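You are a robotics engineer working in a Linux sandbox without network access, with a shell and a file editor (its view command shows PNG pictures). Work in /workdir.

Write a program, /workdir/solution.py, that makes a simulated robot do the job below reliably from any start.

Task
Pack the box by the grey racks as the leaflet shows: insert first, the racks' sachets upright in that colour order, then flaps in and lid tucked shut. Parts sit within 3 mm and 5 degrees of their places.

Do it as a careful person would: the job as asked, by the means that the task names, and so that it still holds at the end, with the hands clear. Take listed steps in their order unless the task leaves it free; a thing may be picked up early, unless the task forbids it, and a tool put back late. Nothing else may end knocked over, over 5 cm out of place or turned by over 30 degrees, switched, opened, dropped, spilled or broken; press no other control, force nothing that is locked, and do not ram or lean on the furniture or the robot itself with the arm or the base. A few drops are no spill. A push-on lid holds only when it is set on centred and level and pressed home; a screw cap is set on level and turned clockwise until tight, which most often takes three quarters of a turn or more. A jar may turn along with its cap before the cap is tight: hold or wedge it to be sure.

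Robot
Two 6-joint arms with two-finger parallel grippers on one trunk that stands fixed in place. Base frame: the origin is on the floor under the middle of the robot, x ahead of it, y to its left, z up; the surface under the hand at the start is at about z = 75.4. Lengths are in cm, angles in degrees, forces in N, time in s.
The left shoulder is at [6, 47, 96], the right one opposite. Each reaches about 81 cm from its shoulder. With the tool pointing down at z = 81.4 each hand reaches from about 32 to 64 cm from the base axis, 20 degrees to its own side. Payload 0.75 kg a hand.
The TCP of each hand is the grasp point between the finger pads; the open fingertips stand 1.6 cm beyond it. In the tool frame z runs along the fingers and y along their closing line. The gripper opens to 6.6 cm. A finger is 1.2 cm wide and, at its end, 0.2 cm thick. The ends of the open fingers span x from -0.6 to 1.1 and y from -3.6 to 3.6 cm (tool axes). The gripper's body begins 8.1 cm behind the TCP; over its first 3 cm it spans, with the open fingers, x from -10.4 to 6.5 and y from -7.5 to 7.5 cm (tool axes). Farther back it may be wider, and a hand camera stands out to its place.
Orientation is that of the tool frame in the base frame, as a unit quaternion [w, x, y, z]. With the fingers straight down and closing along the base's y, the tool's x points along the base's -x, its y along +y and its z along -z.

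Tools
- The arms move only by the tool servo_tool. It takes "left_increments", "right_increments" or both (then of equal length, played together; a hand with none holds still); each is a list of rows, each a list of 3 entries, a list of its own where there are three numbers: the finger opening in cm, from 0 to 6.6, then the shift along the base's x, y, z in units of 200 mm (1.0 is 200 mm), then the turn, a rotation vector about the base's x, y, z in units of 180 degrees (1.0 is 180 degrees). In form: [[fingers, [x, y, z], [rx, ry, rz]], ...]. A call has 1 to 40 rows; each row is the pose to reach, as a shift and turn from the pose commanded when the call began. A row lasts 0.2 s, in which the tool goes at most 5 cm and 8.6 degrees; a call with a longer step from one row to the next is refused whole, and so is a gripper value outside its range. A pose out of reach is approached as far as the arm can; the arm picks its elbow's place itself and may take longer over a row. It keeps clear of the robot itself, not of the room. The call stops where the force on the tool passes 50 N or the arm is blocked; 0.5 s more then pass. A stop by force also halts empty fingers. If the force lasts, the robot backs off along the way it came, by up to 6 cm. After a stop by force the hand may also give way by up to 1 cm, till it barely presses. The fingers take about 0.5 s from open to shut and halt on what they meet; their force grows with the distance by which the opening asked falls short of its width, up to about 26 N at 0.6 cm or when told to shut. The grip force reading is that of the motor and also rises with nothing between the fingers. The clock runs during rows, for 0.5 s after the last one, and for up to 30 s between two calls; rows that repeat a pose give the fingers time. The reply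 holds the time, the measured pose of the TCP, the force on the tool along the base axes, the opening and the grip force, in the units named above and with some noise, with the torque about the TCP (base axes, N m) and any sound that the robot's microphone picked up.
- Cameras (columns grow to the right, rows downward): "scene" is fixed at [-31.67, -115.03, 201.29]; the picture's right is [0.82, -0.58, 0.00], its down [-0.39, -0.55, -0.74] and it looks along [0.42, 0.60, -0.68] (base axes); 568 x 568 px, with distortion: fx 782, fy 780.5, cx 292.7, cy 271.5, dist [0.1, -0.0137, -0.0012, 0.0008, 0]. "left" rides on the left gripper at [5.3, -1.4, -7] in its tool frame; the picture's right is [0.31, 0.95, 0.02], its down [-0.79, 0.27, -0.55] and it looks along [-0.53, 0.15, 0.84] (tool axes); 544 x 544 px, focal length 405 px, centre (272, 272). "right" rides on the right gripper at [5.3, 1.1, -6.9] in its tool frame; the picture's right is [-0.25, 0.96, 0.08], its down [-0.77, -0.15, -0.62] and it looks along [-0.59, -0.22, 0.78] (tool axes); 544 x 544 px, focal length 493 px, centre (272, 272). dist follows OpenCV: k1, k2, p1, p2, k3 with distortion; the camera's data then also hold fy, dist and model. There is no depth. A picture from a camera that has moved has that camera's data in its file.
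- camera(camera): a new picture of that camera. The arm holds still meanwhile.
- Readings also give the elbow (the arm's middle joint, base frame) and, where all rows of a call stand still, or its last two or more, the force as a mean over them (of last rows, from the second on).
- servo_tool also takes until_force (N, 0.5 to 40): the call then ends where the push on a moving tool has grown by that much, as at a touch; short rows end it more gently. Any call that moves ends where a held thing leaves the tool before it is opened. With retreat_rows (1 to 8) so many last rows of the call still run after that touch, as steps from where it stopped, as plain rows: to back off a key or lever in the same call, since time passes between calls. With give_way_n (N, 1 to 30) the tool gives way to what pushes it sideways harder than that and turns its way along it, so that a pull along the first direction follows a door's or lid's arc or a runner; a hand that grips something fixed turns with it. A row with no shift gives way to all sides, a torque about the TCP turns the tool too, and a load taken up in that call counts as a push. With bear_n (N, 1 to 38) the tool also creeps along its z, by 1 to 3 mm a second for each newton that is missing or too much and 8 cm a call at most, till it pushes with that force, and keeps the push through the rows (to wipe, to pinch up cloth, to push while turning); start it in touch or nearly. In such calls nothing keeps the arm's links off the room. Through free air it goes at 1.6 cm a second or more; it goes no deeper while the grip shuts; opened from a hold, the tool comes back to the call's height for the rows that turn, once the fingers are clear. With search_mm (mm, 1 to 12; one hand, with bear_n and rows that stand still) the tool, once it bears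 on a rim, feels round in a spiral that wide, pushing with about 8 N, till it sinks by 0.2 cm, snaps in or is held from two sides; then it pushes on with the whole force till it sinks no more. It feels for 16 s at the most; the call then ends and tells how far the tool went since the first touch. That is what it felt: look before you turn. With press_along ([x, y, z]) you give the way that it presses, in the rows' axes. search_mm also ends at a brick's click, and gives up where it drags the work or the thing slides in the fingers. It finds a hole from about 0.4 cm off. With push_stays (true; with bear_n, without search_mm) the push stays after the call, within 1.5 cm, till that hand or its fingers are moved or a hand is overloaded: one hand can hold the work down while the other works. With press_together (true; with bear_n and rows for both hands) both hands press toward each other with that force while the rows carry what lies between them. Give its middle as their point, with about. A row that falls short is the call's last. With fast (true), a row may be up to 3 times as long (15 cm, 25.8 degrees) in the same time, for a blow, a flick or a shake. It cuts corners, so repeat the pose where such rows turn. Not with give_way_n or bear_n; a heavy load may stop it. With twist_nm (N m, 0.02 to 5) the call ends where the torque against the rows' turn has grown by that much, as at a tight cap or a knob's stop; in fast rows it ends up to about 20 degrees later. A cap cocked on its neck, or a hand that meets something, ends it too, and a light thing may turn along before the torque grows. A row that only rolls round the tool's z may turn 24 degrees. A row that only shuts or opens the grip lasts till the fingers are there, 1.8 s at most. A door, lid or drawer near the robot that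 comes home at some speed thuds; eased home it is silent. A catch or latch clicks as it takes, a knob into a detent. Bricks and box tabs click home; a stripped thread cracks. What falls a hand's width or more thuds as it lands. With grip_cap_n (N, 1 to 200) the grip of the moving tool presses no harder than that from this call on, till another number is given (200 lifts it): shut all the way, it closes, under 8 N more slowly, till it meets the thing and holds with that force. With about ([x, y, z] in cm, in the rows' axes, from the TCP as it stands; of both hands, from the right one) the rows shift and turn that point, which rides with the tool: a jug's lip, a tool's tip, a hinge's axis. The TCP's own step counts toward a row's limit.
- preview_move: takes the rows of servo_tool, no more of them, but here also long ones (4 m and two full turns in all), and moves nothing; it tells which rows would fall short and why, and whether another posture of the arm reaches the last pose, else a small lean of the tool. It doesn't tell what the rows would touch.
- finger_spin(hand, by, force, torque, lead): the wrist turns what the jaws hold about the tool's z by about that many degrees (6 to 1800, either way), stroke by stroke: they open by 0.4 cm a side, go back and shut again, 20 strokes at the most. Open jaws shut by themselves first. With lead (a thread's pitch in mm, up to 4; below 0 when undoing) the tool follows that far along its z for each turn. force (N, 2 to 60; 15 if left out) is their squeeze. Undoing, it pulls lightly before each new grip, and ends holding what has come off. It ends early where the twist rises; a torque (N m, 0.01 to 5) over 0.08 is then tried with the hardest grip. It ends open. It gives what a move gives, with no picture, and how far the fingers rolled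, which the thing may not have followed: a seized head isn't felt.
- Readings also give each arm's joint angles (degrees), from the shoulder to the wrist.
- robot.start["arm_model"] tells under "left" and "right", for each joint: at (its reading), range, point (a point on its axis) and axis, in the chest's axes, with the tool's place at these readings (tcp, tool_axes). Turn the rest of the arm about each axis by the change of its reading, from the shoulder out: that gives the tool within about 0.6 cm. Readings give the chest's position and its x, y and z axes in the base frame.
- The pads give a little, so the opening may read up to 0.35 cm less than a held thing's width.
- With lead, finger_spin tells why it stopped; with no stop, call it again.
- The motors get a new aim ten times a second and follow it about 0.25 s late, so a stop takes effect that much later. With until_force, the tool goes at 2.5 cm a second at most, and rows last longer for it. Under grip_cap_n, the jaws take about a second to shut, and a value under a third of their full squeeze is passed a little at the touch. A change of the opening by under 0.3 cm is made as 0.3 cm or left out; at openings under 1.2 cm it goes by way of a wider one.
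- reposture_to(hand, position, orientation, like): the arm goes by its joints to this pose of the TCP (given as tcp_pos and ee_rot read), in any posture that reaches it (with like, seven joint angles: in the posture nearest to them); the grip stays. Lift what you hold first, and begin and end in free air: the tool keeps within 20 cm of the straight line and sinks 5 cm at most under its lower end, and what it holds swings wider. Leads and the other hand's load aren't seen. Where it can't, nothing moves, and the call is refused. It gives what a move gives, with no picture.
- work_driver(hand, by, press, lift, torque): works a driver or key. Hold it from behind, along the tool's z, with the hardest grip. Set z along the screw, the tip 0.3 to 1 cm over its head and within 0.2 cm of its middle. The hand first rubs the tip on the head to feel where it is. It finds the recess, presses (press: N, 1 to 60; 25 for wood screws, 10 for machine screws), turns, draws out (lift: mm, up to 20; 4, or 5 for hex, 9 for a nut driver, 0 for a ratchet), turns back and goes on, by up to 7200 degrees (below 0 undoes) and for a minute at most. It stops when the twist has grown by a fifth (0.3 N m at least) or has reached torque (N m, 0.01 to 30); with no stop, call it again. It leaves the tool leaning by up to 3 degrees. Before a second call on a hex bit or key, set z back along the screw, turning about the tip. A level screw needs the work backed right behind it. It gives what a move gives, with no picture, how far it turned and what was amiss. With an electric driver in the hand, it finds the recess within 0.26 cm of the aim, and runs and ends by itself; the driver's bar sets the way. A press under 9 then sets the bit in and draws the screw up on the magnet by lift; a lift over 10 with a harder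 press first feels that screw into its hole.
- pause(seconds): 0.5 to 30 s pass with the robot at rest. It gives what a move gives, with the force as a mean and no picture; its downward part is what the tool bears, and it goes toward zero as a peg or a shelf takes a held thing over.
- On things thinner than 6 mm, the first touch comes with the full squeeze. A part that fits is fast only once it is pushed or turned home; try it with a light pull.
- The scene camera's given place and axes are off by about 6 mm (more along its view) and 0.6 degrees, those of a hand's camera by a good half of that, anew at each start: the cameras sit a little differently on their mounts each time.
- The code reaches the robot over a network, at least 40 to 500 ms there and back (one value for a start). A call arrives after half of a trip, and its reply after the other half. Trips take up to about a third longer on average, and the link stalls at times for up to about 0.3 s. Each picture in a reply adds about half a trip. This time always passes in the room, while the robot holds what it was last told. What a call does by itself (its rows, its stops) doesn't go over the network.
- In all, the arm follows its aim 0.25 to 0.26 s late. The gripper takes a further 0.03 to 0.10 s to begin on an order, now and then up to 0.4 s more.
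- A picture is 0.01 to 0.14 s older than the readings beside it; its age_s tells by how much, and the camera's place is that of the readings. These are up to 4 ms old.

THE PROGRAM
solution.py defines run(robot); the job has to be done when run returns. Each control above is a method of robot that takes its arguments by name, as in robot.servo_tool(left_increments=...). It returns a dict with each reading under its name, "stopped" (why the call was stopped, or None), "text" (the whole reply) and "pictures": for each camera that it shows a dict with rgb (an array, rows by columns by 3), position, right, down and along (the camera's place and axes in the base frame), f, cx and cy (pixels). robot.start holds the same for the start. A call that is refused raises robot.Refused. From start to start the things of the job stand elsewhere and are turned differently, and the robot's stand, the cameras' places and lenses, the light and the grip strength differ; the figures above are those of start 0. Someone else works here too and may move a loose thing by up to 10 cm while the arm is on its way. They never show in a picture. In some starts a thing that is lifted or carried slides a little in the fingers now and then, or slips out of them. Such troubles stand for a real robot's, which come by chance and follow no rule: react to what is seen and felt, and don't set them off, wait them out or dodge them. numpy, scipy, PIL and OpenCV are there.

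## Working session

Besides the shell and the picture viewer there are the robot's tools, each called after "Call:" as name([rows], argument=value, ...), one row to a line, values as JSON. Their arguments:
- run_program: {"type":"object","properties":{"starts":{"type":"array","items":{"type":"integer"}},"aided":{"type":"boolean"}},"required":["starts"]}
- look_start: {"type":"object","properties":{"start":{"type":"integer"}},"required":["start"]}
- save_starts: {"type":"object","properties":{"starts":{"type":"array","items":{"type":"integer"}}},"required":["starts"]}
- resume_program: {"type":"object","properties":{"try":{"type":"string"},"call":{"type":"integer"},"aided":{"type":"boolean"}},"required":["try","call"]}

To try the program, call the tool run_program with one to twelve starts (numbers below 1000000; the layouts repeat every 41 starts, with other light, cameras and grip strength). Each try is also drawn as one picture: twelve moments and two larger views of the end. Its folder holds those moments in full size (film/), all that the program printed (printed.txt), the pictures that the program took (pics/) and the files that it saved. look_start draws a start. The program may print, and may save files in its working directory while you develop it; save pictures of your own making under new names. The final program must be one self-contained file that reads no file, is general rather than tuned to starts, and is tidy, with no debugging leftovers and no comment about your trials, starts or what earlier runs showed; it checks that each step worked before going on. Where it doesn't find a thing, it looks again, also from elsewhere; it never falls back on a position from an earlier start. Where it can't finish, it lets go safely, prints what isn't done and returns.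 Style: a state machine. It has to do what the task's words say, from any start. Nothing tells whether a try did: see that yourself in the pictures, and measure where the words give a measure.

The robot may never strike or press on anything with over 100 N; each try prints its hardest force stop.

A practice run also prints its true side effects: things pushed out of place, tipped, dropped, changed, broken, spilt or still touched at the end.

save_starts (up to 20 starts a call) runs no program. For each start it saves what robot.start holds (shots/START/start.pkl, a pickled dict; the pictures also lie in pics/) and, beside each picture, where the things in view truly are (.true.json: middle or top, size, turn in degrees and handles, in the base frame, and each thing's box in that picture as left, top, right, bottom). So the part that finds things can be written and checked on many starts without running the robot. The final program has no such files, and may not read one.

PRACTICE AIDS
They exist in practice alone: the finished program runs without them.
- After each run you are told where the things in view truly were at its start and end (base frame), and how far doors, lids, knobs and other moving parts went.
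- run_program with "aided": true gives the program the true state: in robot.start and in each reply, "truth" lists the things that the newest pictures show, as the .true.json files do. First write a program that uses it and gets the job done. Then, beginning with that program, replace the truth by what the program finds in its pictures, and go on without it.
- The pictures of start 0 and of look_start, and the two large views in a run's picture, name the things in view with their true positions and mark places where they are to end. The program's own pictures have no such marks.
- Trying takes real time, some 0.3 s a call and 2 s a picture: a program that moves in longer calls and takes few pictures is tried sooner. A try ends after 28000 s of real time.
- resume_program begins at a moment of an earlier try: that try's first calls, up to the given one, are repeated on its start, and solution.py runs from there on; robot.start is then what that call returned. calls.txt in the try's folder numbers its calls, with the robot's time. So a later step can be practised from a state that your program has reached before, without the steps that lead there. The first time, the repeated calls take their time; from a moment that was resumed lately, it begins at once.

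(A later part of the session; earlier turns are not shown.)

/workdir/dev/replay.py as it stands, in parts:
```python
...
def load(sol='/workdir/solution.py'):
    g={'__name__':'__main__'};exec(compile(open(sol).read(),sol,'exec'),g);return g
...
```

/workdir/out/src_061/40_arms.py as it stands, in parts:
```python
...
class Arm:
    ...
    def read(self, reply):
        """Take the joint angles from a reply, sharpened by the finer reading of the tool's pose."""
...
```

View /workdir/out/m.png

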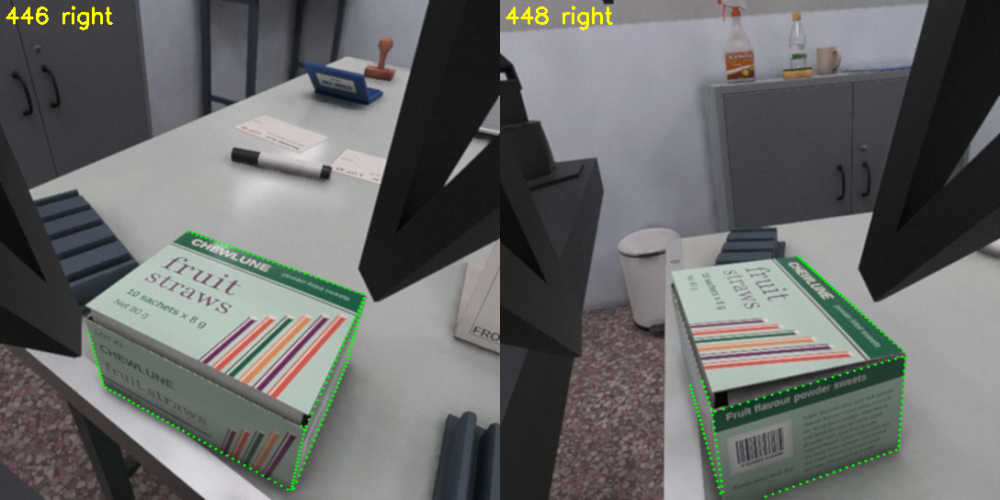

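```bash
cd /workdir; cat > dev/ev3.py <<'EOF'
import sys,glob,pickle,re,numpy as np
d=glob.glob('/workdir/runs/'+sys.argv[1])[0]
L=pickle.load(open(d+'/log.pkl','rb'))
for s in map(int,sys.argv[2].split(',')):
  for c in map(int,sys.argv[3:]):
    r=L[c][2].get('truth') or []
    b=next((t for t in r if t['name']=='variety box'),None);ss=[t for t in r if t['name'].endswith('sachet')]
    if not b or len(ss)<10: continue
    k=b['size'][0]/14
    a=np.radians(b['yaw']+90);R=np.array([[np.cos(a),-np.sin(a),0],[np.sin(a),np.cos(a),0],[0,0,1]])
    P=(np.array([t['centre'] for t in ss])-b['centre'])@R;o=np.argsort(-P[:,1])
    C=((np.array(ss[o[s]]['corners'])-b['centre'])@R)/k+[0,-(4.5-s)*1.268,3.3]
    print(s,c,' | '.join('%5.2f %5.2f %4.2f'%tuple(p) for p in sorted(C.tolist())),ss[o[s]]['top_z'])
EOF
python3 dev/ev3.py 061_start219 0,4,8 438 441 443 450 496; python3 dev/ev3.py 061_start218 3 520 529 531;  python3 dev/ev2.py 061_start218 528 532; python3 dev/ev2.py 060_start206 520 540 | awk 'NR%2'
```

```text
0 438 -4.59 -0.47 6.24 | -4.56  0.24 0.46 |  4.55 -0.28 6.24 |  4.58  0.33 0.46 81.5
0 441 -4.77  0.23 0.46 | -4.71 -0.68 6.24 |  4.44 -0.55 6.24 |  4.48  0.36 0.46 81.4
0 443 -4.80 -0.77 6.24 | -4.77  0.15 0.46 |  4.34 -0.58 6.24 |  4.37  0.23 0.46 81.4
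0 450 -4.87  0.25 0.36 | -4.80 -0.77 6.24 |  4.34 -0.58 6.24 |  4.37  0.23 0.46 81.4
0 496 -4.89  0.08 0.46 | -4.81 -0.83 6.24 |  4.26  0.27 0.46 |  4.33 -0.54 6.24 81.4
4 438 -4.57 -0.58 6.24 | -4.53  0.34 0.46 |  4.58 -0.29 6.24 |  4.60  0.42 0.46 81.5
4 441 -4.93  0.23 0.46 | -4.88 -0.68 6.24 |  4.28 -0.45 6.24 |  4.32  0.36 0.46 81.4
4 443 -4.88 -0.77 6.24 | -4.85  0.14 0.46 |  4.27 -0.58 6.24 |  4.29  0.23 0.46 81.5
4 450 -4.94  0.25 0.36 | -4.88 -0.77 6.24 |  4.27 -0.58 6.24 |  4.29  0.23 0.46 81.4
4 496 -4.86  0.16 0.46 | -4.77 -0.85 6.24 |  4.37 -0.56 6.24 |  4.40  0.26 0.46 81.5
8 438 -4.83 -0.16 0.46 | -4.80  0.75 6.24 |  4.34  0.73 6.24 |  4.41 -0.18 0.46 81.4
8 441 -4.92  1.65 4.92 | -4.82 -0.29 0.36 |  4.22  1.58 6.24 |  4.53 -0.17 0.66 81.4
8 443 -4.83 -0.27 0.46 | -4.79  0.85 5.84 |  4.34  0.73 6.34 |  4.40 -0.28 0.46 81.5
8 450 -4.97  1.67 4.92 | -4.83 -0.27 0.36 |  4.16  1.45 6.24 |  4.50 -0.29 0.66 81.4
8 496 -4.78  0.86 5.84 | -4.77 -0.36 0.46 |  4.41  0.65 6.34 |  4.48 -0.26 0.46 81.5
3 520 -4.80  0.35 6.29 | -4.76 -0.16 0.31 |  4.41 -0.22 0.31 |  4.43  0.38 6.29 81.1
3 529 -4.87 -0.11 0.31 | -4.81  0.35 6.29 |  4.35 -0.24 0.31 |  4.38  0.36 6.29 81.1
3 531 -4.93  0.55 5.36 | -4.64 -0.14 0.42 |  4.44  0.44 5.46 |  4.72 -0.24 0.83 81.4
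528 x   6  -6   2 -24   6  -6  -4 -27 -13 -25 | y   9   7  17  12  19  17  18   0  18  16 | ins  -8   6 -170 [44.1, 8.7, 78.2] -56.0 0 81.1 thud
529 x   6  -6   2 -24   6  -6  -4 -27 -13 -25 | y   9   7  17  12  19  17  18   0  18  16 | ins  -8   6 -170 [44.1, 8.7, 78.2] -56.0 0 81.1 
530 x -16 -20 -20  -4 -16 -14 -12  -4 -27 -33 | y  12   4  19  23  22  23  24  -3  15  22 | ins   6   8 -160 [44.2, 8.7, 78.1] -56.0 0 81.4 
531 x -16 -20 -20  -4 -16 -20 -12  -4 -27 -33 | y  12   4  19  23  22  15  24  -3  15  22 | ins   6   8 -160 [44.2, 8.7, 78.1] -56.0 0 81.4 
520 x   0 -12  -4   4  -9 -11  -3   4   2 -30 | y   5  13  11  18   6  -6  12 -11  17   5 | ins   0  10 -180 [39.6, -0.1, 78.4] -89.0 0 81.4 
522 x   0  -2   6   3  -9 -11  -3   4   2 -30 | y   5   3   1   8   6  -6   2 -11  17   5 | ins   0  10 -180 [39.6, 0.0, 78.4] -89.0 0 81.4 
524 x   0   2   4   6  -1  -9   3   6   7 -10 | y  15  13  11  19   6  -6  12  -1  27  14 | ins  10  20 -180 [39.3, -0.3, 78.4] -91.0 0 81.6 
526 x   0   2   4   6  -1  -9   3   6   7 -10 | y  15  13  11  19   6  -6  12  -1  27  14 | ins  10  20 -180 [39.3, -0.3, 78.4] -91.0 0 81.6 
528 x   0   2   4   6  -1  -9   3   6   7 -10 | y  15  13  11  19   6  -6  12  -1  27  14 | ins  10  20 -180 [39.3, -0.3, 78.4] -91.0 0 81.6 
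530 x   0   2   4   6  -1  -9   3   6   7 -10 | y  15  13  11  19   6  -6  12  -1  27  14 | ins  10  20 -180 [39.3, -0.3, 78.4] -91.0 0 81.6 
532 x   0   2   4  17  -1   1   3  16   8 -10 | y   5   3   1   9   6  -6   2 -11  17  14 | ins  10  10 -180 [39.3, 0.0, 78.4] -91.0 0 81.7 thud, thud
534 x   0   2   4  17  -1   1   3  16  18   0 | y  -5  -7   1   9  -4 -16   2 -11  17   5 | ins  10   0 -180 [39.3, 0.0, 78.4] -91.0 0 81.7 
536 x   0   2   4  17  -1   1   3  16  18   0 | y  -5  -7   1   9  -4 -16   2 -11  17   5 | ins  10   0 -180 [39.3, 0.0, 78.4] -91.0 0 81.7 
538 x   0   2   4  17  -1   1   3  16  18   0 | y  -5  -7   1   9  -4 -16   2 -11  17   5 | ins  10   0 -180 [39.3, 0.0, 78.4] -91.0 0 81.7 
```

```bash
cd /workdir; cat > dev/an47.py <<'EOF'
import sys,glob,pickle,re,numpy as np
def state(r):
    b=next((t for t in r if t['name']=='variety box'),None);ss=[t for t in r if t['name'].endswith('sachet')]
    lid=next((t for t in r if t['name']=='variety box lid'),None);tk=next((t for t in r if t['name']=='variety box tuck flap'),None)
    if not b or len(ss)<10 or not lid or not tk: return
    k=b['size'][0]/14;ins=next((t for t in r if t['name'].endswith('insert')),b)
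    a=np.radians(b['yaw']+90);R=np.array([[np.cos(a),-np.sin(a),0],[np.sin(a),np.cos(a),0],[0,0,1]])
    P=(np.array([t['centre'] for t in ss])-b['centre'])@R;o=np.argsort(-P[:,1])
    F=[]
    for i in o:
        C=((np.array(ss[i]['corners'])-b['centre'])@R)/k+[0,0,3.3];f=C[C[:,0]<0];F.append((C[:,0].mean()*.7+.3*P[i,0],f[:,2].max() if len(f) else 0,(ss[i]['top_z']-b['centre'][2])/k+3.3))
    return lid['now'],100-tk['now'],np.array(F),((np.array(ins['centre'])-b['centre'])@R)[0]
f=lambda v:' '.join('%3d'%round(x*100) for x in v)
for d in sorted(sum([glob.glob('/workdir/runs/'+a+'*') for a in sys.argv[1:]],[])):
    try: L=pickle.load(open(d+'/log.pkl','rb'));N=open(d+'/notes.txt').read()
    except Exception: continue
    m=re.findall(r'\[(\d+) \d+s\] == fold_flaps',N)
    if not m: continue
    S=[s for s in (state(r.get('truth') or []) for _,_,r in L[int(m[0])-2:]) if s]
    if not S or S[-1][0]>7 or S[-1][1]<80 or np.abs(S[0][2][:,0]).max()>1: continue
    i=max(i for i,s in enumerate(S) if s[0]>9.5)
    x0=np.mean([s[2][:,0] for s in S[:6]],0);xb=np.mean([s[2][:,0] for s in S[i-3:i+1]],0);xe=np.mean([s[2][:,0] for s in S[i+3:]or S[-1:]],0)
    e=S[-1][2];cr=[(j,round(e[j,1],1),round(e[j,2],1)) for j in range(10) if 4.5<e[j,1]<5.95 or e[j,2]>6.42]
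    print(d[-12:-9],d[-3:],'before',f(xb),'| drift %3d %3d'%(100*(xb-x0).mean(),100*(xe-xb).mean()),'ins',f([np.mean([s[3] for s in q]) for q in(S[:6],S[i-3:i+1],S[i+3:] or S[-1:])]),'lid %.0f'%S[-1][0],' '.join('%d:%.1f/%.1f'%c for c in cr))
EOF
python3 dev/an47.py 04 05 06
```

```text
/05 t90 before   8  -1  -3  -9 -11  -9  -4  -9 -14   6 | drift  -3   2 ins  -9 -10 -10 lid -0 
/05 t82 before -28   3 -34  30  34 -25 -32 -32 -22 -37 | drift   0  18 ins  10  15   0 lid -0 3:5.3/6.3 4:3.5/6.5
056 121 before  23   6  19  -7  14  -2  19  12 -10 -16 | drift   2   0 ins  -4   0  -4 lid -0 6:5.3/6.4
056 135 before  27  11   2   1  33 -21   0 -20   9 -32 | drift   8   1 ins -13  -3  -3 lid -0 1:5.2/6.3 3:5.2/6.3 9:4.9/6.4
/05 t96 before -14 -18  -1   2 -16   1  -7 -12 -17  18 | drift  -4 -20 ins -10 -15  10 lid 1 1:5.9/6.3 4:5.0/6.3 7:5.1/6.2
060 205 before  -6  -2  -3   3  -5  -6  11  -8  11   5 | drift   0   5 ins -20 -10 -10 lid -0 0:5.1/6.3 3:5.1/6.3 4:5.1/6.3 6:5.1/6.3 7:5.1/6.3
060 206 before  -3  -8  -3  -1 -11 -14 -10  -3  -5 -33 | drift  -3  12 ins   0  -5   9 lid 2 0:5.1/6.3 1:5.1/6.3 9:5.2/6.6
060 207 before   3   4  13  19   5   6   6   3  15 -36 | drift   1  -1 ins  -2   6   1 lid -0 
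060 209 before -10 -18  -2 -20  -8  10 -11   9   7 -21 | drift   2   0 ins  -4  -4  -7 lid -0 
060 210 before  -7   0  -3   6 -18  16   9 -15 -20   8 | drift   4 -12 ins  -4  -5  -5 lid -0 
060 211 before -29 -22 -25 -18   3   0  -8  -4  10  -2 | drift  -1  10 ins  -2  -1   9 lid 0 2:4.7/6.6
060 212 before -11 -11  -7   7  -2  -3  -2  -1  10 -12 | drift  -5   2 ins -10 -16 -16 lid -0 9:5.3/6.2
060 213 before  -4  -4  -3  10  -1   2  14   2  11  11 | drift   7  -1 ins   1  10   5 lid -0 
060 214 before  33  -4   7  14   5  -6   9 -11   3 -15 | drift   4   3 ins  -1   0   0 lid -0 
060 216 before   4   7  15  10  14  -2  11   4   5 -10 | drift   0  -8 ins   0   0 -10 lid -0 
061 217 before  12   6  13  16  11   4  10  16  12  15 | drift  10   5 ins  -3   7  17 lid -0 
061 218 before   5  -5  -1 -25   1  -2  -3 -25 -15 -21 | drift -11 -13 ins  10  -5  17 lid 2 1:5.2/6.4 3:5.3/6.5
061 219 before   1 -14 -10  -5   2   3 -15   1 -24 -18 | drift  -5 -17 ins   2   0  15 lid 5 8:5.8/6.3
061 220 before   0   3  -7  -3   5   7 -16  -7  -6 -10 | drift   0   3 ins  -3  -4   5 lid -0 
061 221 before   2  -1  -5  25 -10   7  -5   2  -6   4 | drift   2   1 ins  -4  -4   5 lid -0 
061 222 before   3  13   8   0  13  -4  -1  -8  15  -4 | drift  -1   1 ins -14 -14 -12 lid -0 2:5.1/6.3 6:5.1/6.3
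061 223 before -12  10  -8 -12  -7  -1 -12  -6  -7 -15 | drift   0  -2 ins   5   5   3 lid -0 4:5.2/6.3
061 224 before  -8 -12  -3  -7  16  -1  14  -4  -4  -3 | drift  -4   5 ins -11 -11  -6 lid -0 6:5.3/6.2
061 225 before  -5  -8  -1  -4  -4 -14  -9  -5  -5 -14 | drift   0   4 ins -10 -10 -10 lid -0 2:5.1/6.3 6:5.1/6.3 7:5.1/6.3
061 227 before  13  17   8  -1   0  -4   3  -9  -5  -3 | drift  -1   2 ins  -8  -5  -5 lid -0 
061 228 before   5   1 -14  -1   2   4   5  11  -9  -3 | drift   1   3 ins -10 -10 -10 lid -0 
```

```bash
cd /workdir; cat > dev/an48.py <<'EOF'
import sys,glob,pickle,re,numpy as np
np.set_printoptions(precision=2,suppress=True,linewidth=200)
def xs(r):
    b=next((t for t in r if t['name']=='variety box'),None)
    if not b: return {}
    k=b['size'][0]/14
    a=np.radians(b['yaw']+90);R=np.array([[np.cos(a),-np.sin(a),0],[np.sin(a),np.cos(a),0],[0,0,1]]);out={}
    for t in r:
        if t['name'].endswith('sachet'):
            C=((np.array(t['corners']+[t['centre']])-b['centre'])@R);p=C[-1];s=int(round(4.5-p[1]/1.268/k))
            if 0<=s<10 and abs(p[0])<1 and p[2]<4: out[s]=C[:,0].mean() if np.ptp(C[:4,2])>5.3 and np.abs(C[:4,2]-p[2]).min()>2.3 else p[0]
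        if t['name'].endswith('insert'): out['i']=((np.array(t['centre'])-b['centre'])@R)[0]
    return out
rows=[]
for d in sorted(sum([glob.glob('/workdir/runs/'+a+'*') for a in sys.argv[1:]],[])):
    L=pickle.load(open(d+'/log.pkl','rb'));N=open(d+'/notes.txt').read();X=[xs(r.get('truth') or []) for _,_,r in L]
    m=re.findall(r'\[(\d+) \d+s\] == fold_flaps',N)
    if not m: continue
    e=int(m[0]);av=lambda s,a,b:np.mean([x[s] for x in X[a:b] if s in x] or [np.nan]);last={}
    for c0,s,h,c,ends,x in re.findall(r'\[(\d+) \d+s\] == release_sachet (\d) (\w+).*?\[(\d+) \d+s\]   ENDS (\[.*?\]).*?TOP \d \[ *(\S+)',N,re.S):
        s=int(s);c=int(c);c0=int(c0);en=[np.nan if v is None else v for v in eval(ends)]
        ctl=float(re.findall(r'\[%d \d+s\]   TRACE low ctl \[ *(\S+)'%c0,N+'[%d 0s]   TRACE low ctl [nan '%c0)[0])
        last[s]=[int(d[-3:]),s,h=='left',av(s,c0,c0+1),av(s,c0+3,c+1),av(s,e-2,e+25),float(x),*en,av('i',c0+3,c+1),av('i',e-2,e+25),ctl]
    rows+=last.values()
A=np.array(rows,float);st=lambda n,v:print('%-22s mean %.3f std %.3f n %d'%(n,np.nanmean(v),np.nanstd(v),np.isfinite(v).sum()))
st('ctl',A[:,11]);st('low',A[:,3]);st('low-ctl',A[:,3]-A[:,11]);st('check',A[:,4]);st('end',A[:,5]);st('release shift',A[:,4]-A[:,3]);st('later shift',A[:,5]-A[:,4]);st('later shift rel ins',A[:,5]-A[:,4]-A[:,10]+A[:,9])
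st('meas-check',A[:,6]-A[:,4]);st('meas-end',A[:,6]-A[:,5]);st('own-end',A[:,7]-A[:,5]);st('other-end',A[:,8]-A[:,5]);st('own-other',A[:,7]-A[:,8])
for h in(0,1): B=A[A[:,2]==h];st('hand %d end'%h,B[:,5]);st('  meas-end',B[:,6]-B[:,5])
for s in range(10): B=A[A[:,1]==s];print(s,'low %.2f check %.2f end %.2f±%.2f meas-end %.2f±%.2f'%(np.nanmean(B[:,3]),B[:,4].mean(),B[:,5].mean(),B[:,5].std(),(B[:,6]-B[:,5]).mean(),(B[:,6]-B[:,5]).std()))
print(A[(A[:,5]<-.17)|(A[:,5]>.22)])
EOF
python3 dev/an48.py 061 060
```

```text
ctl                    mean 0.037 std 0.051 n 110
low                    mean -0.009 std 0.079 n 220
low-ctl                mean -0.050 std 0.064 n 110
check                  mean -0.015 std 0.091 n 220
end                    mean -0.015 std 0.098 n 220
release shift          mean -0.006 std 0.061 n 220
later shift            mean 0.000 std 0.053 n 220
later shift rel ins    mean -0.007 std 0.054 n 220
meas-check             mean 0.002 std 0.049 n 220
meas-end               mean 0.002 std 0.053 n 220
own-end                mean 0.005 std 0.084 n 193
other-end              mean 0.000 std 0.053 n 181
own-other              mean 0.009 std 0.098 n 158
hand 0 end             mean -0.032 std 0.094 n 110
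  meas-end             mean 0.007 std 0.050 n 110
hand 1 end             mean 0.002 std 0.099 n 110
  meas-end             mean -0.003 std 0.055 n 110
0 low -0.00 check -0.02 end -0.01±0.11 meas-end 0.02±0.08
1 low -0.03 check -0.02 end -0.03±0.08 meas-end 0.03±0.06
2 low -0.01 check -0.00 end -0.02±0.09 meas-end 0.01±0.06
3 low 0.00 check 0.00 end -0.00±0.11 meas-end -0.00±0.04
4 low -0.02 check -0.00 end -0.00±0.09 meas-end 0.01±0.04
5 low -0.01 check -0.02 end -0.01±0.07 meas-end -0.01±0.03
6 low 0.01 check 0.00 end 0.01±0.09 meas-end 0.01±0.04
7 low -0.01 check -0.02 end -0.01±0.07 meas-end -0.02±0.04
8 low 0.00 check -0.00 end 0.01±0.10 meas-end -0.03±0.07
9 low -0.03 check -0.07 end -0.08±0.12 meas-end 0.00±0.04
[[206.     9.     0.     0.    -0.3   -0.29  -0.24  -0.25  -0.26   0.    -0.02    nan]
 [207.     9.     0.     0.    -0.31  -0.37  -0.34    nan  -0.38  -0.02  -0.01    nan]
 [208.     9.     0.    -0.18  -0.2   -0.17  -0.13    nan  -0.14  -0.06  -0.02    nan]
 [209.     3.     0.    -0.06  -0.18  -0.21  -0.16  -0.1   -0.2   -0.02  -0.08    nan]
 [209.     9.     0.    -0.07  -0.17  -0.29  -0.24    nan  -0.26  -0.02  -0.08    nan]
 [210.     4.     1.    -0.11  -0.15  -0.19  -0.11  -0.2   -0.1   -0.04  -0.05    nan]
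 [210.     8.     1.    -0.17  -0.13  -0.19  -0.12  -0.15    nan  -0.04  -0.05    nan]
 [211.     0.     0.    -0.08  -0.16  -0.24  -0.07  -0.1     nan   0.     0.05    nan]
 [211.     1.     0.     0.    -0.04  -0.18   0.     0.04  -0.01   0.     0.05    nan]
 [211.     2.     1.    -0.05   0.01  -0.23   0.01   0.     0.02   0.     0.05    nan]
 [214.     0.     1.     0.07   0.17   0.25   0.16   0.14   0.18  -0.11  -0.01    nan]
 [218.     5.     0.    -0.13  -0.16  -0.19  -0.18  -0.1   -0.23   0.18   0.08   0.  ]
 [219.     8.     1.    -0.16  -0.2   -0.17  -0.19  -0.25    nan  -0.1    0.01   0.  ]
 [223.     3.     1.    -0.13  -0.13  -0.17  -0.1   -0.13  -0.11   0.1    0.04  -0.08]]
```

```bash
cd /workdir; cat >> dev/an48.py <<'EOF'
for gain in (0,.15,.25,.35,.5):
  for cross in(0,-.5,.5):
    res=[]
    for r in set(A[:,0]):
        b=[0,0]
        for a in A[A[:,0]==r]:
            h=int(a[2]);res.append(a[5]-b[h]);e=a[6]-b[h]+.015-np.nan_to_num(a[11]-.037);b[h]+=gain*e*(.5 if a[1]==0 else 1);b[1-h]+=cross*gain*e
    print(gain,cross,'%.3f'%np.std(res),end='; ')
EOF
python3 dev/an48.py 061 060 | tail -1; echo; grep "== retake\|TOP\|TRACE low" runs/061_start218/notes.txt | cut -c1-100 | sed -n 7,20p; grep -c "== retake" runs/05*/notes.txt runs/06*/notes.txt | awk -F: '{s+=$2} END{print s}'
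```

```text
0 0 0.098; 0 -0.5 0.098; 0 0.5 0.098; 0.15 0 0.093; 0.15 -0.5 0.093; 0.15 0.5 0.095; 0.25 0 0.091; 0.25 -0.5 0.091; 0.25 0.5 0.094; 0.35 0 0.091; 0.35 -0.5 0.090; 0.35 0.5 0.093; 0.5 0 0.090; 0.5 -0.5 0.090; 0.5 0.5 0.093; 
[207 327s]   TRACE low ctl [-0.   -0.3   0.05] roll 7 true [-0.09 -0.11  3.31   nan] prev [0.1 nan] 
[216 338s]   TOP 3 [-0.13 -0.04] q [0.62 0.56] true [-0.05 -0.02  3.21   nan] ins [ 0.19 -0.04]
[237 373s]   TRACE low ctl [ 0.08 -0.13  0.01] roll 0 true [0.16 0.01 3.31  nan] prev [-0.02   nan] 
[246 384s]   TOP 4 [0.18 0.05] q [0.41 0.59] true [0.16 0.01 3.21  nan] ins [ 0.15 -0.06]
[269 421s]   TRACE low ctl [ 0.   -0.21  0.11] roll 3 true [-0.16 -0.11  3.31 -4.66] prev [0.15 7.4 
[278 432s]   TOP 5 [-0.18 -0.14] q [0.44 0.52] true [-0.16 -0.11  3.21 -4.2 ] ins [0.19 0.09]
[299 466s]   TRACE low ctl [ 0.07 -0.16  0.01] roll 1 true [ 0.18 -0.03  3.31   nan] prev [-0.11 -3.
[308 478s]   TOP 6 [ 0.24 -0.08] q [0.41 0.51] true [ 0.27 -0.07  3.21 -2.41] ins [0.16 0.09]
[308 478s] == retake_sachet 6 left
[329 511s]   TRACE low ctl [ 0.11 -0.19 -0.06] roll -0 true [ 0.18 -0.03  3.21   nan] prev [-0.02   
[338 522s]   TOP 6 [ 0.25 -0.32] q [0.42 0.46] true [ 0.23 -0.16  3.21 -5.5 ] ins [0.15 0.08]
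[338 522s] == retake_sachet 6 left
[355 551s]   TRACE low ctl [ 0.02 -0.2  -0.01] roll -1 true [ 0.18 -0.03  3.21   nan] prev [0.11  na
[364 562s]   TOP 6 [ 0.16 -0.38] q [0.41 0.56] true [ 0.14 -0.12  3.21 -6.26] ins [0.13 0.09]
28
```

```bash
cd /workdir; cat > /tmp/a.py <<'EOF'
import sys
sys.argv=['x','060','061']
src=open('dev/an48.py').read().split("A=np.array")[0];exec(src)
A=np.array(rows,float);E=[]
for r in sorted(set(A[:,0])):
    N=open(glob.glob('runs/06[01]_start%d'%r)[0]+'/notes.txt').read()
    est=np.array([[float(v) for v in s.split()] for s in re.findall(r'TOP.*ins \[(.*?)\]',N)])
    first=[float(v) for v in re.findall(r'insert in box \S+ \[(.*?)\]',N)[-1].split()]
    B=A[A[:,0]==r];print(int(r),'true %.2f (first %.2f) est first %.2f mean %.2f sd %.2f'%(B[:,9].mean(),B[0,9],first[0],est[:,0].mean(),est[:,0].std()));E.append((B[:,9].mean(),first[0],est[:,0].mean()))
E=np.array(E);print(E.mean(0),E.std(0),(E[:,1:]-E[:,:1]).std(0))
EOF
python3 /tmp/a.py | tail -8
```

```text
221 true -0.04 (first -0.04) est first -0.01 mean 0.11 sd 0.05
222 true -0.13 (first -0.14) est first 0.05 mean -0.03 sd 0.06
223 true 0.10 (first 0.10) est first 0.14 mean 0.19 sd 0.03
224 true -0.11 (first -0.11) est first -0.10 mean -0.06 sd 0.02
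225 true -0.12 (first -0.19) est first 0.02 mean -0.08 sd 0.04
227 true -0.11 (first -0.11) est first -0.04 mean -0.02 sd 0.04
228 true -0.10 (first -0.10) est first -0.08 mean -0.05 sd 0.02
[-0.04  0.01  0.04] [0.07 0.09 0.08] [0.08 0.05]
```

```bash
cd /workdir; grep -v "measure\|HANG" runs/061_start217/notes.txt | awk -F'[][ ]' '($2>=433 && $2<=452) || ($2>=479 && $2<=490) || ($2>=396 && $2<=406)' | sed 's/UNDER \[[^]]*\]/UNDER/' | cut -c1-140; python3 - <<'EOF'
import pickle,numpy as np
np.set_printoptions(precision=2,suppress=True)
L=pickle.load(open('/workdir/runs/061_start217/log.pkl','rb'))
for i in range(437,446):
    n,k,r=L[i]
    if 'right_increments' in k: print(i,len(k['right_increments']),np.array(k['right_increments'][-1][1])*20,np.array(k['right_increments'][-1][2])*180,r['right_tcp_pos'],r['right_joint angles'],r['right_wrist_force'])
EOF
```

```text
[396 774s]   SACHETS 0(0.02 -0.13 -7) 1(-0.02 -0.17 -7) 2(0.09 0.18 8) 3(0.11 0.01 nan) 4(0.02 0.11 9) 5(-0.02 0.08 6) 6(0.04 0.01 nan) 7(0.
[396 774s] == fold_flaps
[401 797s]   TELL l [-2.22  7.78  6.  ] lid 115.30 b 38.00 w 0.00 G 0.20 lean 15 [41.0, 11.6, 78.4] -70.00 0  flaps 106.80 124.50
[402 801s] TEXT heard: thud
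[402 801s]   TELL r [-2.34 -6.48  6.87] lid 115.30 b 38.00 w 0.00 G 0.10 lean -123 [41.0, 11.9, 78.4] -69.00 0 thud flaps 101.50 -0.00
[403 805s] TEXT heard: thud
[403 805s]   TELL l [-2.07  5.32  6.78] lid 115.30 b 38.00 w 0.00 G 0.40 lean 15 [41.1, 11.8, 78.4] -69.00 0 thud flaps -0.00 -0.00
[404 808s]   TELL l [-2.28  9.   13.08] lid 115.30 b 38.00 w 0.00 G 0.00 lean 15 [41.2, 11.8, 78.4] -69.00 0  flaps 41.70 -0.00
[405 811s]   TELL r [-2.62 -9.15 13.12] lid 115.30 b 38.00 w 0.00 G 0.10 lean -123 [41.2, 11.8, 78.4] -69.00 0  flaps 41.70 33.70
[405 811s] == check_flaps
[434 896s]   settle l 0 [0.04 0.05 0.2 ]
[435 898s]   TELL l [ 6.36 -3.35  5.7 ] lid 29.90 b 39.30 w 0.07 G 0.10 lean 0 [40.6, 11.9, 78.4] -71.00 0  flaps 10.80 10.80
[436 901s]   TELL r [-7.81 -3.18  8.77] lid 17.80 b 39.30 w 5.71 G 0.00 lean 7 [40.6, 11.9, 78.4] -71.00 0  flaps 6.50 6.50
[437 901s]   UNDER 0.93 [-0.56  0.   -2.12] near [-8.4  -2.87  8.53] angle 17.11 W 5.71
[437 901s]   TRUE lid 17.80 b 39.30
[439 905s]   settle r 0 [-0.07  0.12 -0.32]
[440 907s]   settle r 1 [ 0.12 -0.09  0.22]
[440 907s]   TELL r [-5.96 -2.38  8.31] lid 16.50 b 39.30 w 4.49 G 0.00 lean 10 [40.5, 11.9, 78.4] -71.00 0  flaps 6.10 6.00
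[441 910s]   TELL r [-4.9  -2.29  8.01] lid 19.50 b 69.00 w 4.59 G 2.90 lean 13 [40.6, 12.0, 78.4] -72.00 0  flaps 7.00 7.00
[442 912s]   TELL l [ 6.36 -3.36  5.67] lid 19.50 b 69.10 w 0.03 G 0.10 lean 0 [40.6, 12.0, 78.4] -72.00 0  flaps 7.00 7.00
[443 914s] TEXT heard: thud
[443 914s]   TELL r [-3.89 -2.28  8.49] lid 24.90 b 97.90 w 4.62 G 3.80 lean 9 [40.6, 12.0, 78.4] -72.00 0 thud flaps 8.90 8.90
[444 914s]   UNDER 0.82 [-1.55  0.01 -0.91] near [-3.48 -1.73  8.24] angle 29.69 W 4.62
[444 914s]   TRUE lid 24.90 b 97.90
[445 916s]   TELL r [-4.02 -2.2   8.46] lid 24.60 b 95.40 w 4.69 G 5.70 lean 8 [40.4, 11.4, 78.4] -71.00 0  flaps 8.80 8.80
[446 916s]   UNDER 0.80 [-0.94 -0.05 -2.57] near [-4.56 -1.94  8.27] angle 24.41 W 4.69
[446 916s]   TRUE lid 24.60 b 95.90
[447 920s] TEXT heard: thud
[448 920s]   UNDER 0.87 [-1.76 -0.09 -1.49] near [-3.99 -2.26  8.3 ] angle 28.27 W 4.98
[448 920s]   TRUE lid 23.00 b 79.30
[449 922s]   TELL r [-5.32 -2.25  8.01] lid 17.20 b 52.90 w 4.98 G 11.10 lean 8 [40.6, 11.4, 78.5] -69.00 1  flaps 6.30 6.30
[450 922s]   UNDER 0.85 [-0.92  0.1  -0.67] near [-5.69 -1.36  7.77] angle 18.33 W 4.98
[450 922s]   TRUE lid 17.20 b 52.90
[451 926s]   TELL r [-5.87 -2.36  6.71] lid 4.00 b 20.00 w 5.41 G 8.70 lean 7 [40.9, 11.6, 78.7] -68.00 4  flaps 2.10 2.10
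[452 926s]   UNDER 0.91 [-0.46  0.13  0.8 ] near [-6.35 -1.21  6.63] angle 8.60 W 5.41
[452 926s]   TRUE lid 4.00 b 20.00
[479 993s]   UNDER 0.93 [-1.06 -0.03 -3.31] near [-7.93 -2.94  8.52] angle 17.29 W 5.71
[479 993s]   TRUE lid 18.10 b 40.00
[481 997s]   settle r 0 [-0.07 -0.18 -0.04]
[481 997s]   TELL r [-6.07 -2.51  7.87] lid 14.70 b 40.00 w 4.59 G 0.10 lean 11 [39.7, 9.4, 78.4] -59.00 0  flaps 5.50 5.40
[482 999s]   TELL r [-4.95 -2.35  7.66] lid 16.90 b 67.50 w 4.65 G 2.30 lean 13 [39.8, 9.6, 78.6] -60.00 2  flaps 6.20 6.20
[483 1000s]   TELL l [ 6.27 -3.59  5.85] lid 19.50 b 74.40 w 0.00 G 0.00 lean 0 [39.7, 9.6, 78.4] -60.00 0  flaps 7.10 7.10
[484 1002s] TEXT heard: thud
[484 1002s]   TELL r [-4.06 -2.4   8.4 ] lid 24.40 b 97.10 w 4.72 G 3.20 lean 9 [39.7, 9.6, 78.4] -60.00 0 thud flaps 8.70 8.70
[485 1002s]   UNDER 0.85 [-1.14  0.   -3.86] near [-4.44 -1.49  8.15] angle 24.84 W 4.72
[485 1002s]   TRUE lid 24.40 b 97.10
[487 1005s]   UNDER 0.80 [-1.15 -0.05 -2.87] near [-4.72 -1.75  7.89] angle 22.46 W 5.12
[487 1005s]   TRUE lid 22.20 b 93.40
[488 1007s]   TELL r [-4.38 -2.62  7.02] lid 7.50 b 96.90 w 5.08 G 2.40 lean 6 [39.6, 9.4, 78.4] -59.00 0  flaps 3.20 3.20
[489 1007s]   UNDER 0.93 [-1.22  0.   -3.01] near [-4.85 -2.08  6.77] angle 7.36 W 5.08
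[489 1007s]   TRUE lid 7.40 b 96.30
[490 1010s] TEXT heard: thud, thud, thud
[490 1010s]   TELL r [-4.59 -2.74  7.29] lid -0.00 b 90.20 w 5.02 G 0.30 lean -4 [39.5, 8.9, 78.4] -59.00 0 thud, thud, thud flaps 0.90 0.90
438 3 [0. 0. 0.] [-0. -0. -0.] [36.54, 7.02, 85.63] [51.1, 46.7, 0.0, 65.0, 40.9, 50.8, -86.8] [6.3, 5.8, 5.2]
439 3 [ 0.9   1.01 -0.3 ] [ 1.09 -3.01 -2.13] [37.18, 7.66, 84.96] [51.7, 47.6, 0.0, 64.6, 40.0, 47.3, -86.1] [-12.2, -15.6, 2.9]
440 5 [-0.18 -0.14 -0.07] [ 0.03  0.4  -0.31] [37.32, 7.92, 85.48] [51.9, 47.0, 0.0, 64.8, 40.0, 46.3, -85.6] [4.7, 4.0, 4.4]
441 10 [1.6  0.55 0.09] [ 1.25 -3.63  0.75] [38.21, 8.54, 85.3] [51.8, 48.4, 0.0, 62.8, 39.5, 45.0, -88.2] [-16.0, -16.5, 3.1]
443 6 [ 1.04 -0.08 -0.57] [-1.96  5.09 -0.78] [39.31, 8.86, 85.65] [50.5, 52.4, 0.0, 54.2, 38.5, 52.4, -83.3] [-14.3, -13.7, 6.9]
445 5 [-0.66 -0.54  1.7 ] [ 0.95 -0.4   0.59] [39.07, 8.29, 85.62] [50.2, 51.2, 0.0, 56.6, 39.3, 52.1, -84.8] [16.7, 21.1, 1.3]
```

```bash
cd /workdir; cat > dev/tk2.py <<'EOF'
import sys,glob,re
for d in sorted(sum([glob.glob('/workdir/runs/'+a+'*') for a in sys.argv[1:]],[])):
    N=open(d+'/notes.txt').read()
    for part in N.split('== tuck_lid')[1:]:
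        part=part.split('== ')[0]
        U=re.findall(r'UNDER \[.*?\] (\S+) \[ *(\S+).*?near \[ *(\S+) +\S+ +([\d.]+) *\] angle (\S+) W (\S+)',part)
        print(d[-3:],' | '.join('%.2f/%.1f a%.0f w%.1f'%(-float(x),float(z),float(a),float(w))+('?' if float(s)<.88 else '') for s,bx,x,z,a,w in U[1:9]))
EOF
python3 dev/tk2.py 060 061
```

```text
205 4.75/7.4 a13 w4.5 | 4.82/7.3 a11 w4.5 | 4.85/6.8 a5 w4.5
206 4.65/7.3 a13 w4.5 | 4.99/7.2 a12 w5.0 | 4.78/7.2 a11 w4.7 | 4.76/6.9 a8 w4.7
207 4.79/7.5 a13 w4.5 | 4.71/7.0 a8 w4.5
208 4.97/7.4 a7 w4.5?
208 4.99/7.3 a6 w4.5?
208 4.96/7.4 a7 w4.6?
208 5.06/7.0 a3 w4.8?
208 4.99/7.2 a6 w4.5?
208 5.01/7.1 a5 w4.7?
208 
209 4.85/7.2 a11 w4.6 | 4.88/6.7 a6 w4.6
210 4.86/7.8 a19 w4.6 | 4.86/6.8 a7 w4.6
210 5.10/7.5 a14 w4.6 | 4.93/7.3 a12 w4.3 | 5.07/7.2 a10 w4.6 | 5.08/7.2 a9 w4.3 | 4.65/7.5 a13 w4.7 | 4.75/7.5 a13 w5.0 | 4.81/6.9 a8 w5.0
210 4.88/7.5 a15 w4.6 | 4.88/7.2 a10 w4.6 | 4.87/7.1 a10 w4.6 | 4.81/6.6 a4 w4.6
211 4.90/7.3 a12 w4.7 | 4.73/7.3 a11 w4.3 | 4.87/6.8 a6 w4.4
212 4.70/7.5 a14 w4.6 | 4.80/7.3 a10 w4.6 | 4.87/6.7 a5 w4.6
213 4.57/7.7 a19 w4.6 | 4.82/7.5 a18 w5.0 | 5.01/6.9 a7 w5.0
213 4.63/7.8 a17 w4.6 | 4.90/7.7 a16 w4.9 | 4.58/7.6 a17 w4.7 | 4.86/7.5 a15 w5.0 | 4.79/7.2 a10 w4.9 | 4.85/6.8 a7 w4.9
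214 4.57/7.7 a17 w4.5 | 4.82/7.4 a15 w5.0 | 4.91/7.0 a10 w5.0 | 4.73/7.0 a9 w4.7 | 4.76/6.8 a8 w4.7
216 4.43/7.6 a15 w4.5 | 4.85/7.3 a12 w5.1 | 4.91/6.7 a5 w5.0
217 3.48/8.2 a30 w4.6? | 4.56/8.3 a24 w4.7? | 3.99/8.3 a28 w5.0? | 5.69/7.8 a18 w5.0? | 6.35/6.6 a9 w5.4 | 6.47/6.4 a5 w5.4
217 4.44/8.2 a25 w4.7? | 4.72/7.9 a22 w5.1? | 4.85/6.8 a7 w5.1
218 4.32/8.0 a22 w4.6 | 4.68/7.7 a20 w5.2 | 4.17/7.9 a22 w4.8 | 4.29/7.8 a19 w4.8 | 4.97/7.6 a17 w5.2 | 4.79/7.4 a15 w5.0 | 4.90/6.5 a2 w4.9
219 4.38/7.5 a15 w4.5 | 4.77/7.2 a13 w5.1 | 4.82/6.7 a5 w5.1
220 4.53/7.4 a14 w4.5 | 4.84/7.3 a13 w5.0 | 4.60/7.3 a12 w4.7 | 4.74/7.3 a12 w5.0 | 4.91/6.9 a8 w5.1
221 4.84/7.5 a13 w4.5 | 4.46/7.4 a13 w4.3 | 4.64/7.2 a14 w4.7 | 4.71/6.8 a6 w4.7
222 4.90/7.1 a9 w4.5 | 4.79/7.1 a9 w4.3 | 4.88/6.9 a6 w4.3
223 4.46/7.6 a16 w4.6 | 4.81/7.5 a15 w5.0 | 5.01/7.1 a10 w5.0 | 4.73/7.0 a9 w4.7 | 4.74/7.0 a9 w4.7 | 4.75/6.9 a8 w4.7
224 4.56/7.2 a11 w4.6 | 4.84/7.0 a9 w5.0 | 4.65/7.0 a10 w4.7 | 4.77/6.9 a8 w4.8
225 4.61/7.5 a17 w4.6 | 4.68/7.1 a10 w4.6 | 4.76/6.8 a8 w4.7
227 4.85/7.3 a10 w4.5 | 4.75/7.3 a10 w4.3 | 4.85/7.2 a8 w4.4
228 4.39/7.7 a18 w4.6 | 4.72/7.4 a15 w5.1 | 4.48/7.2 a13 w4.7 | 4.72/7.2 a12 w5.1 | 4.82/7.0 a10 w5.1 | 4.81/7.1 a10 w5.0 | 4.81/7.1 a10 w5.0 | 4.81/7.0 a10 w5.0
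```

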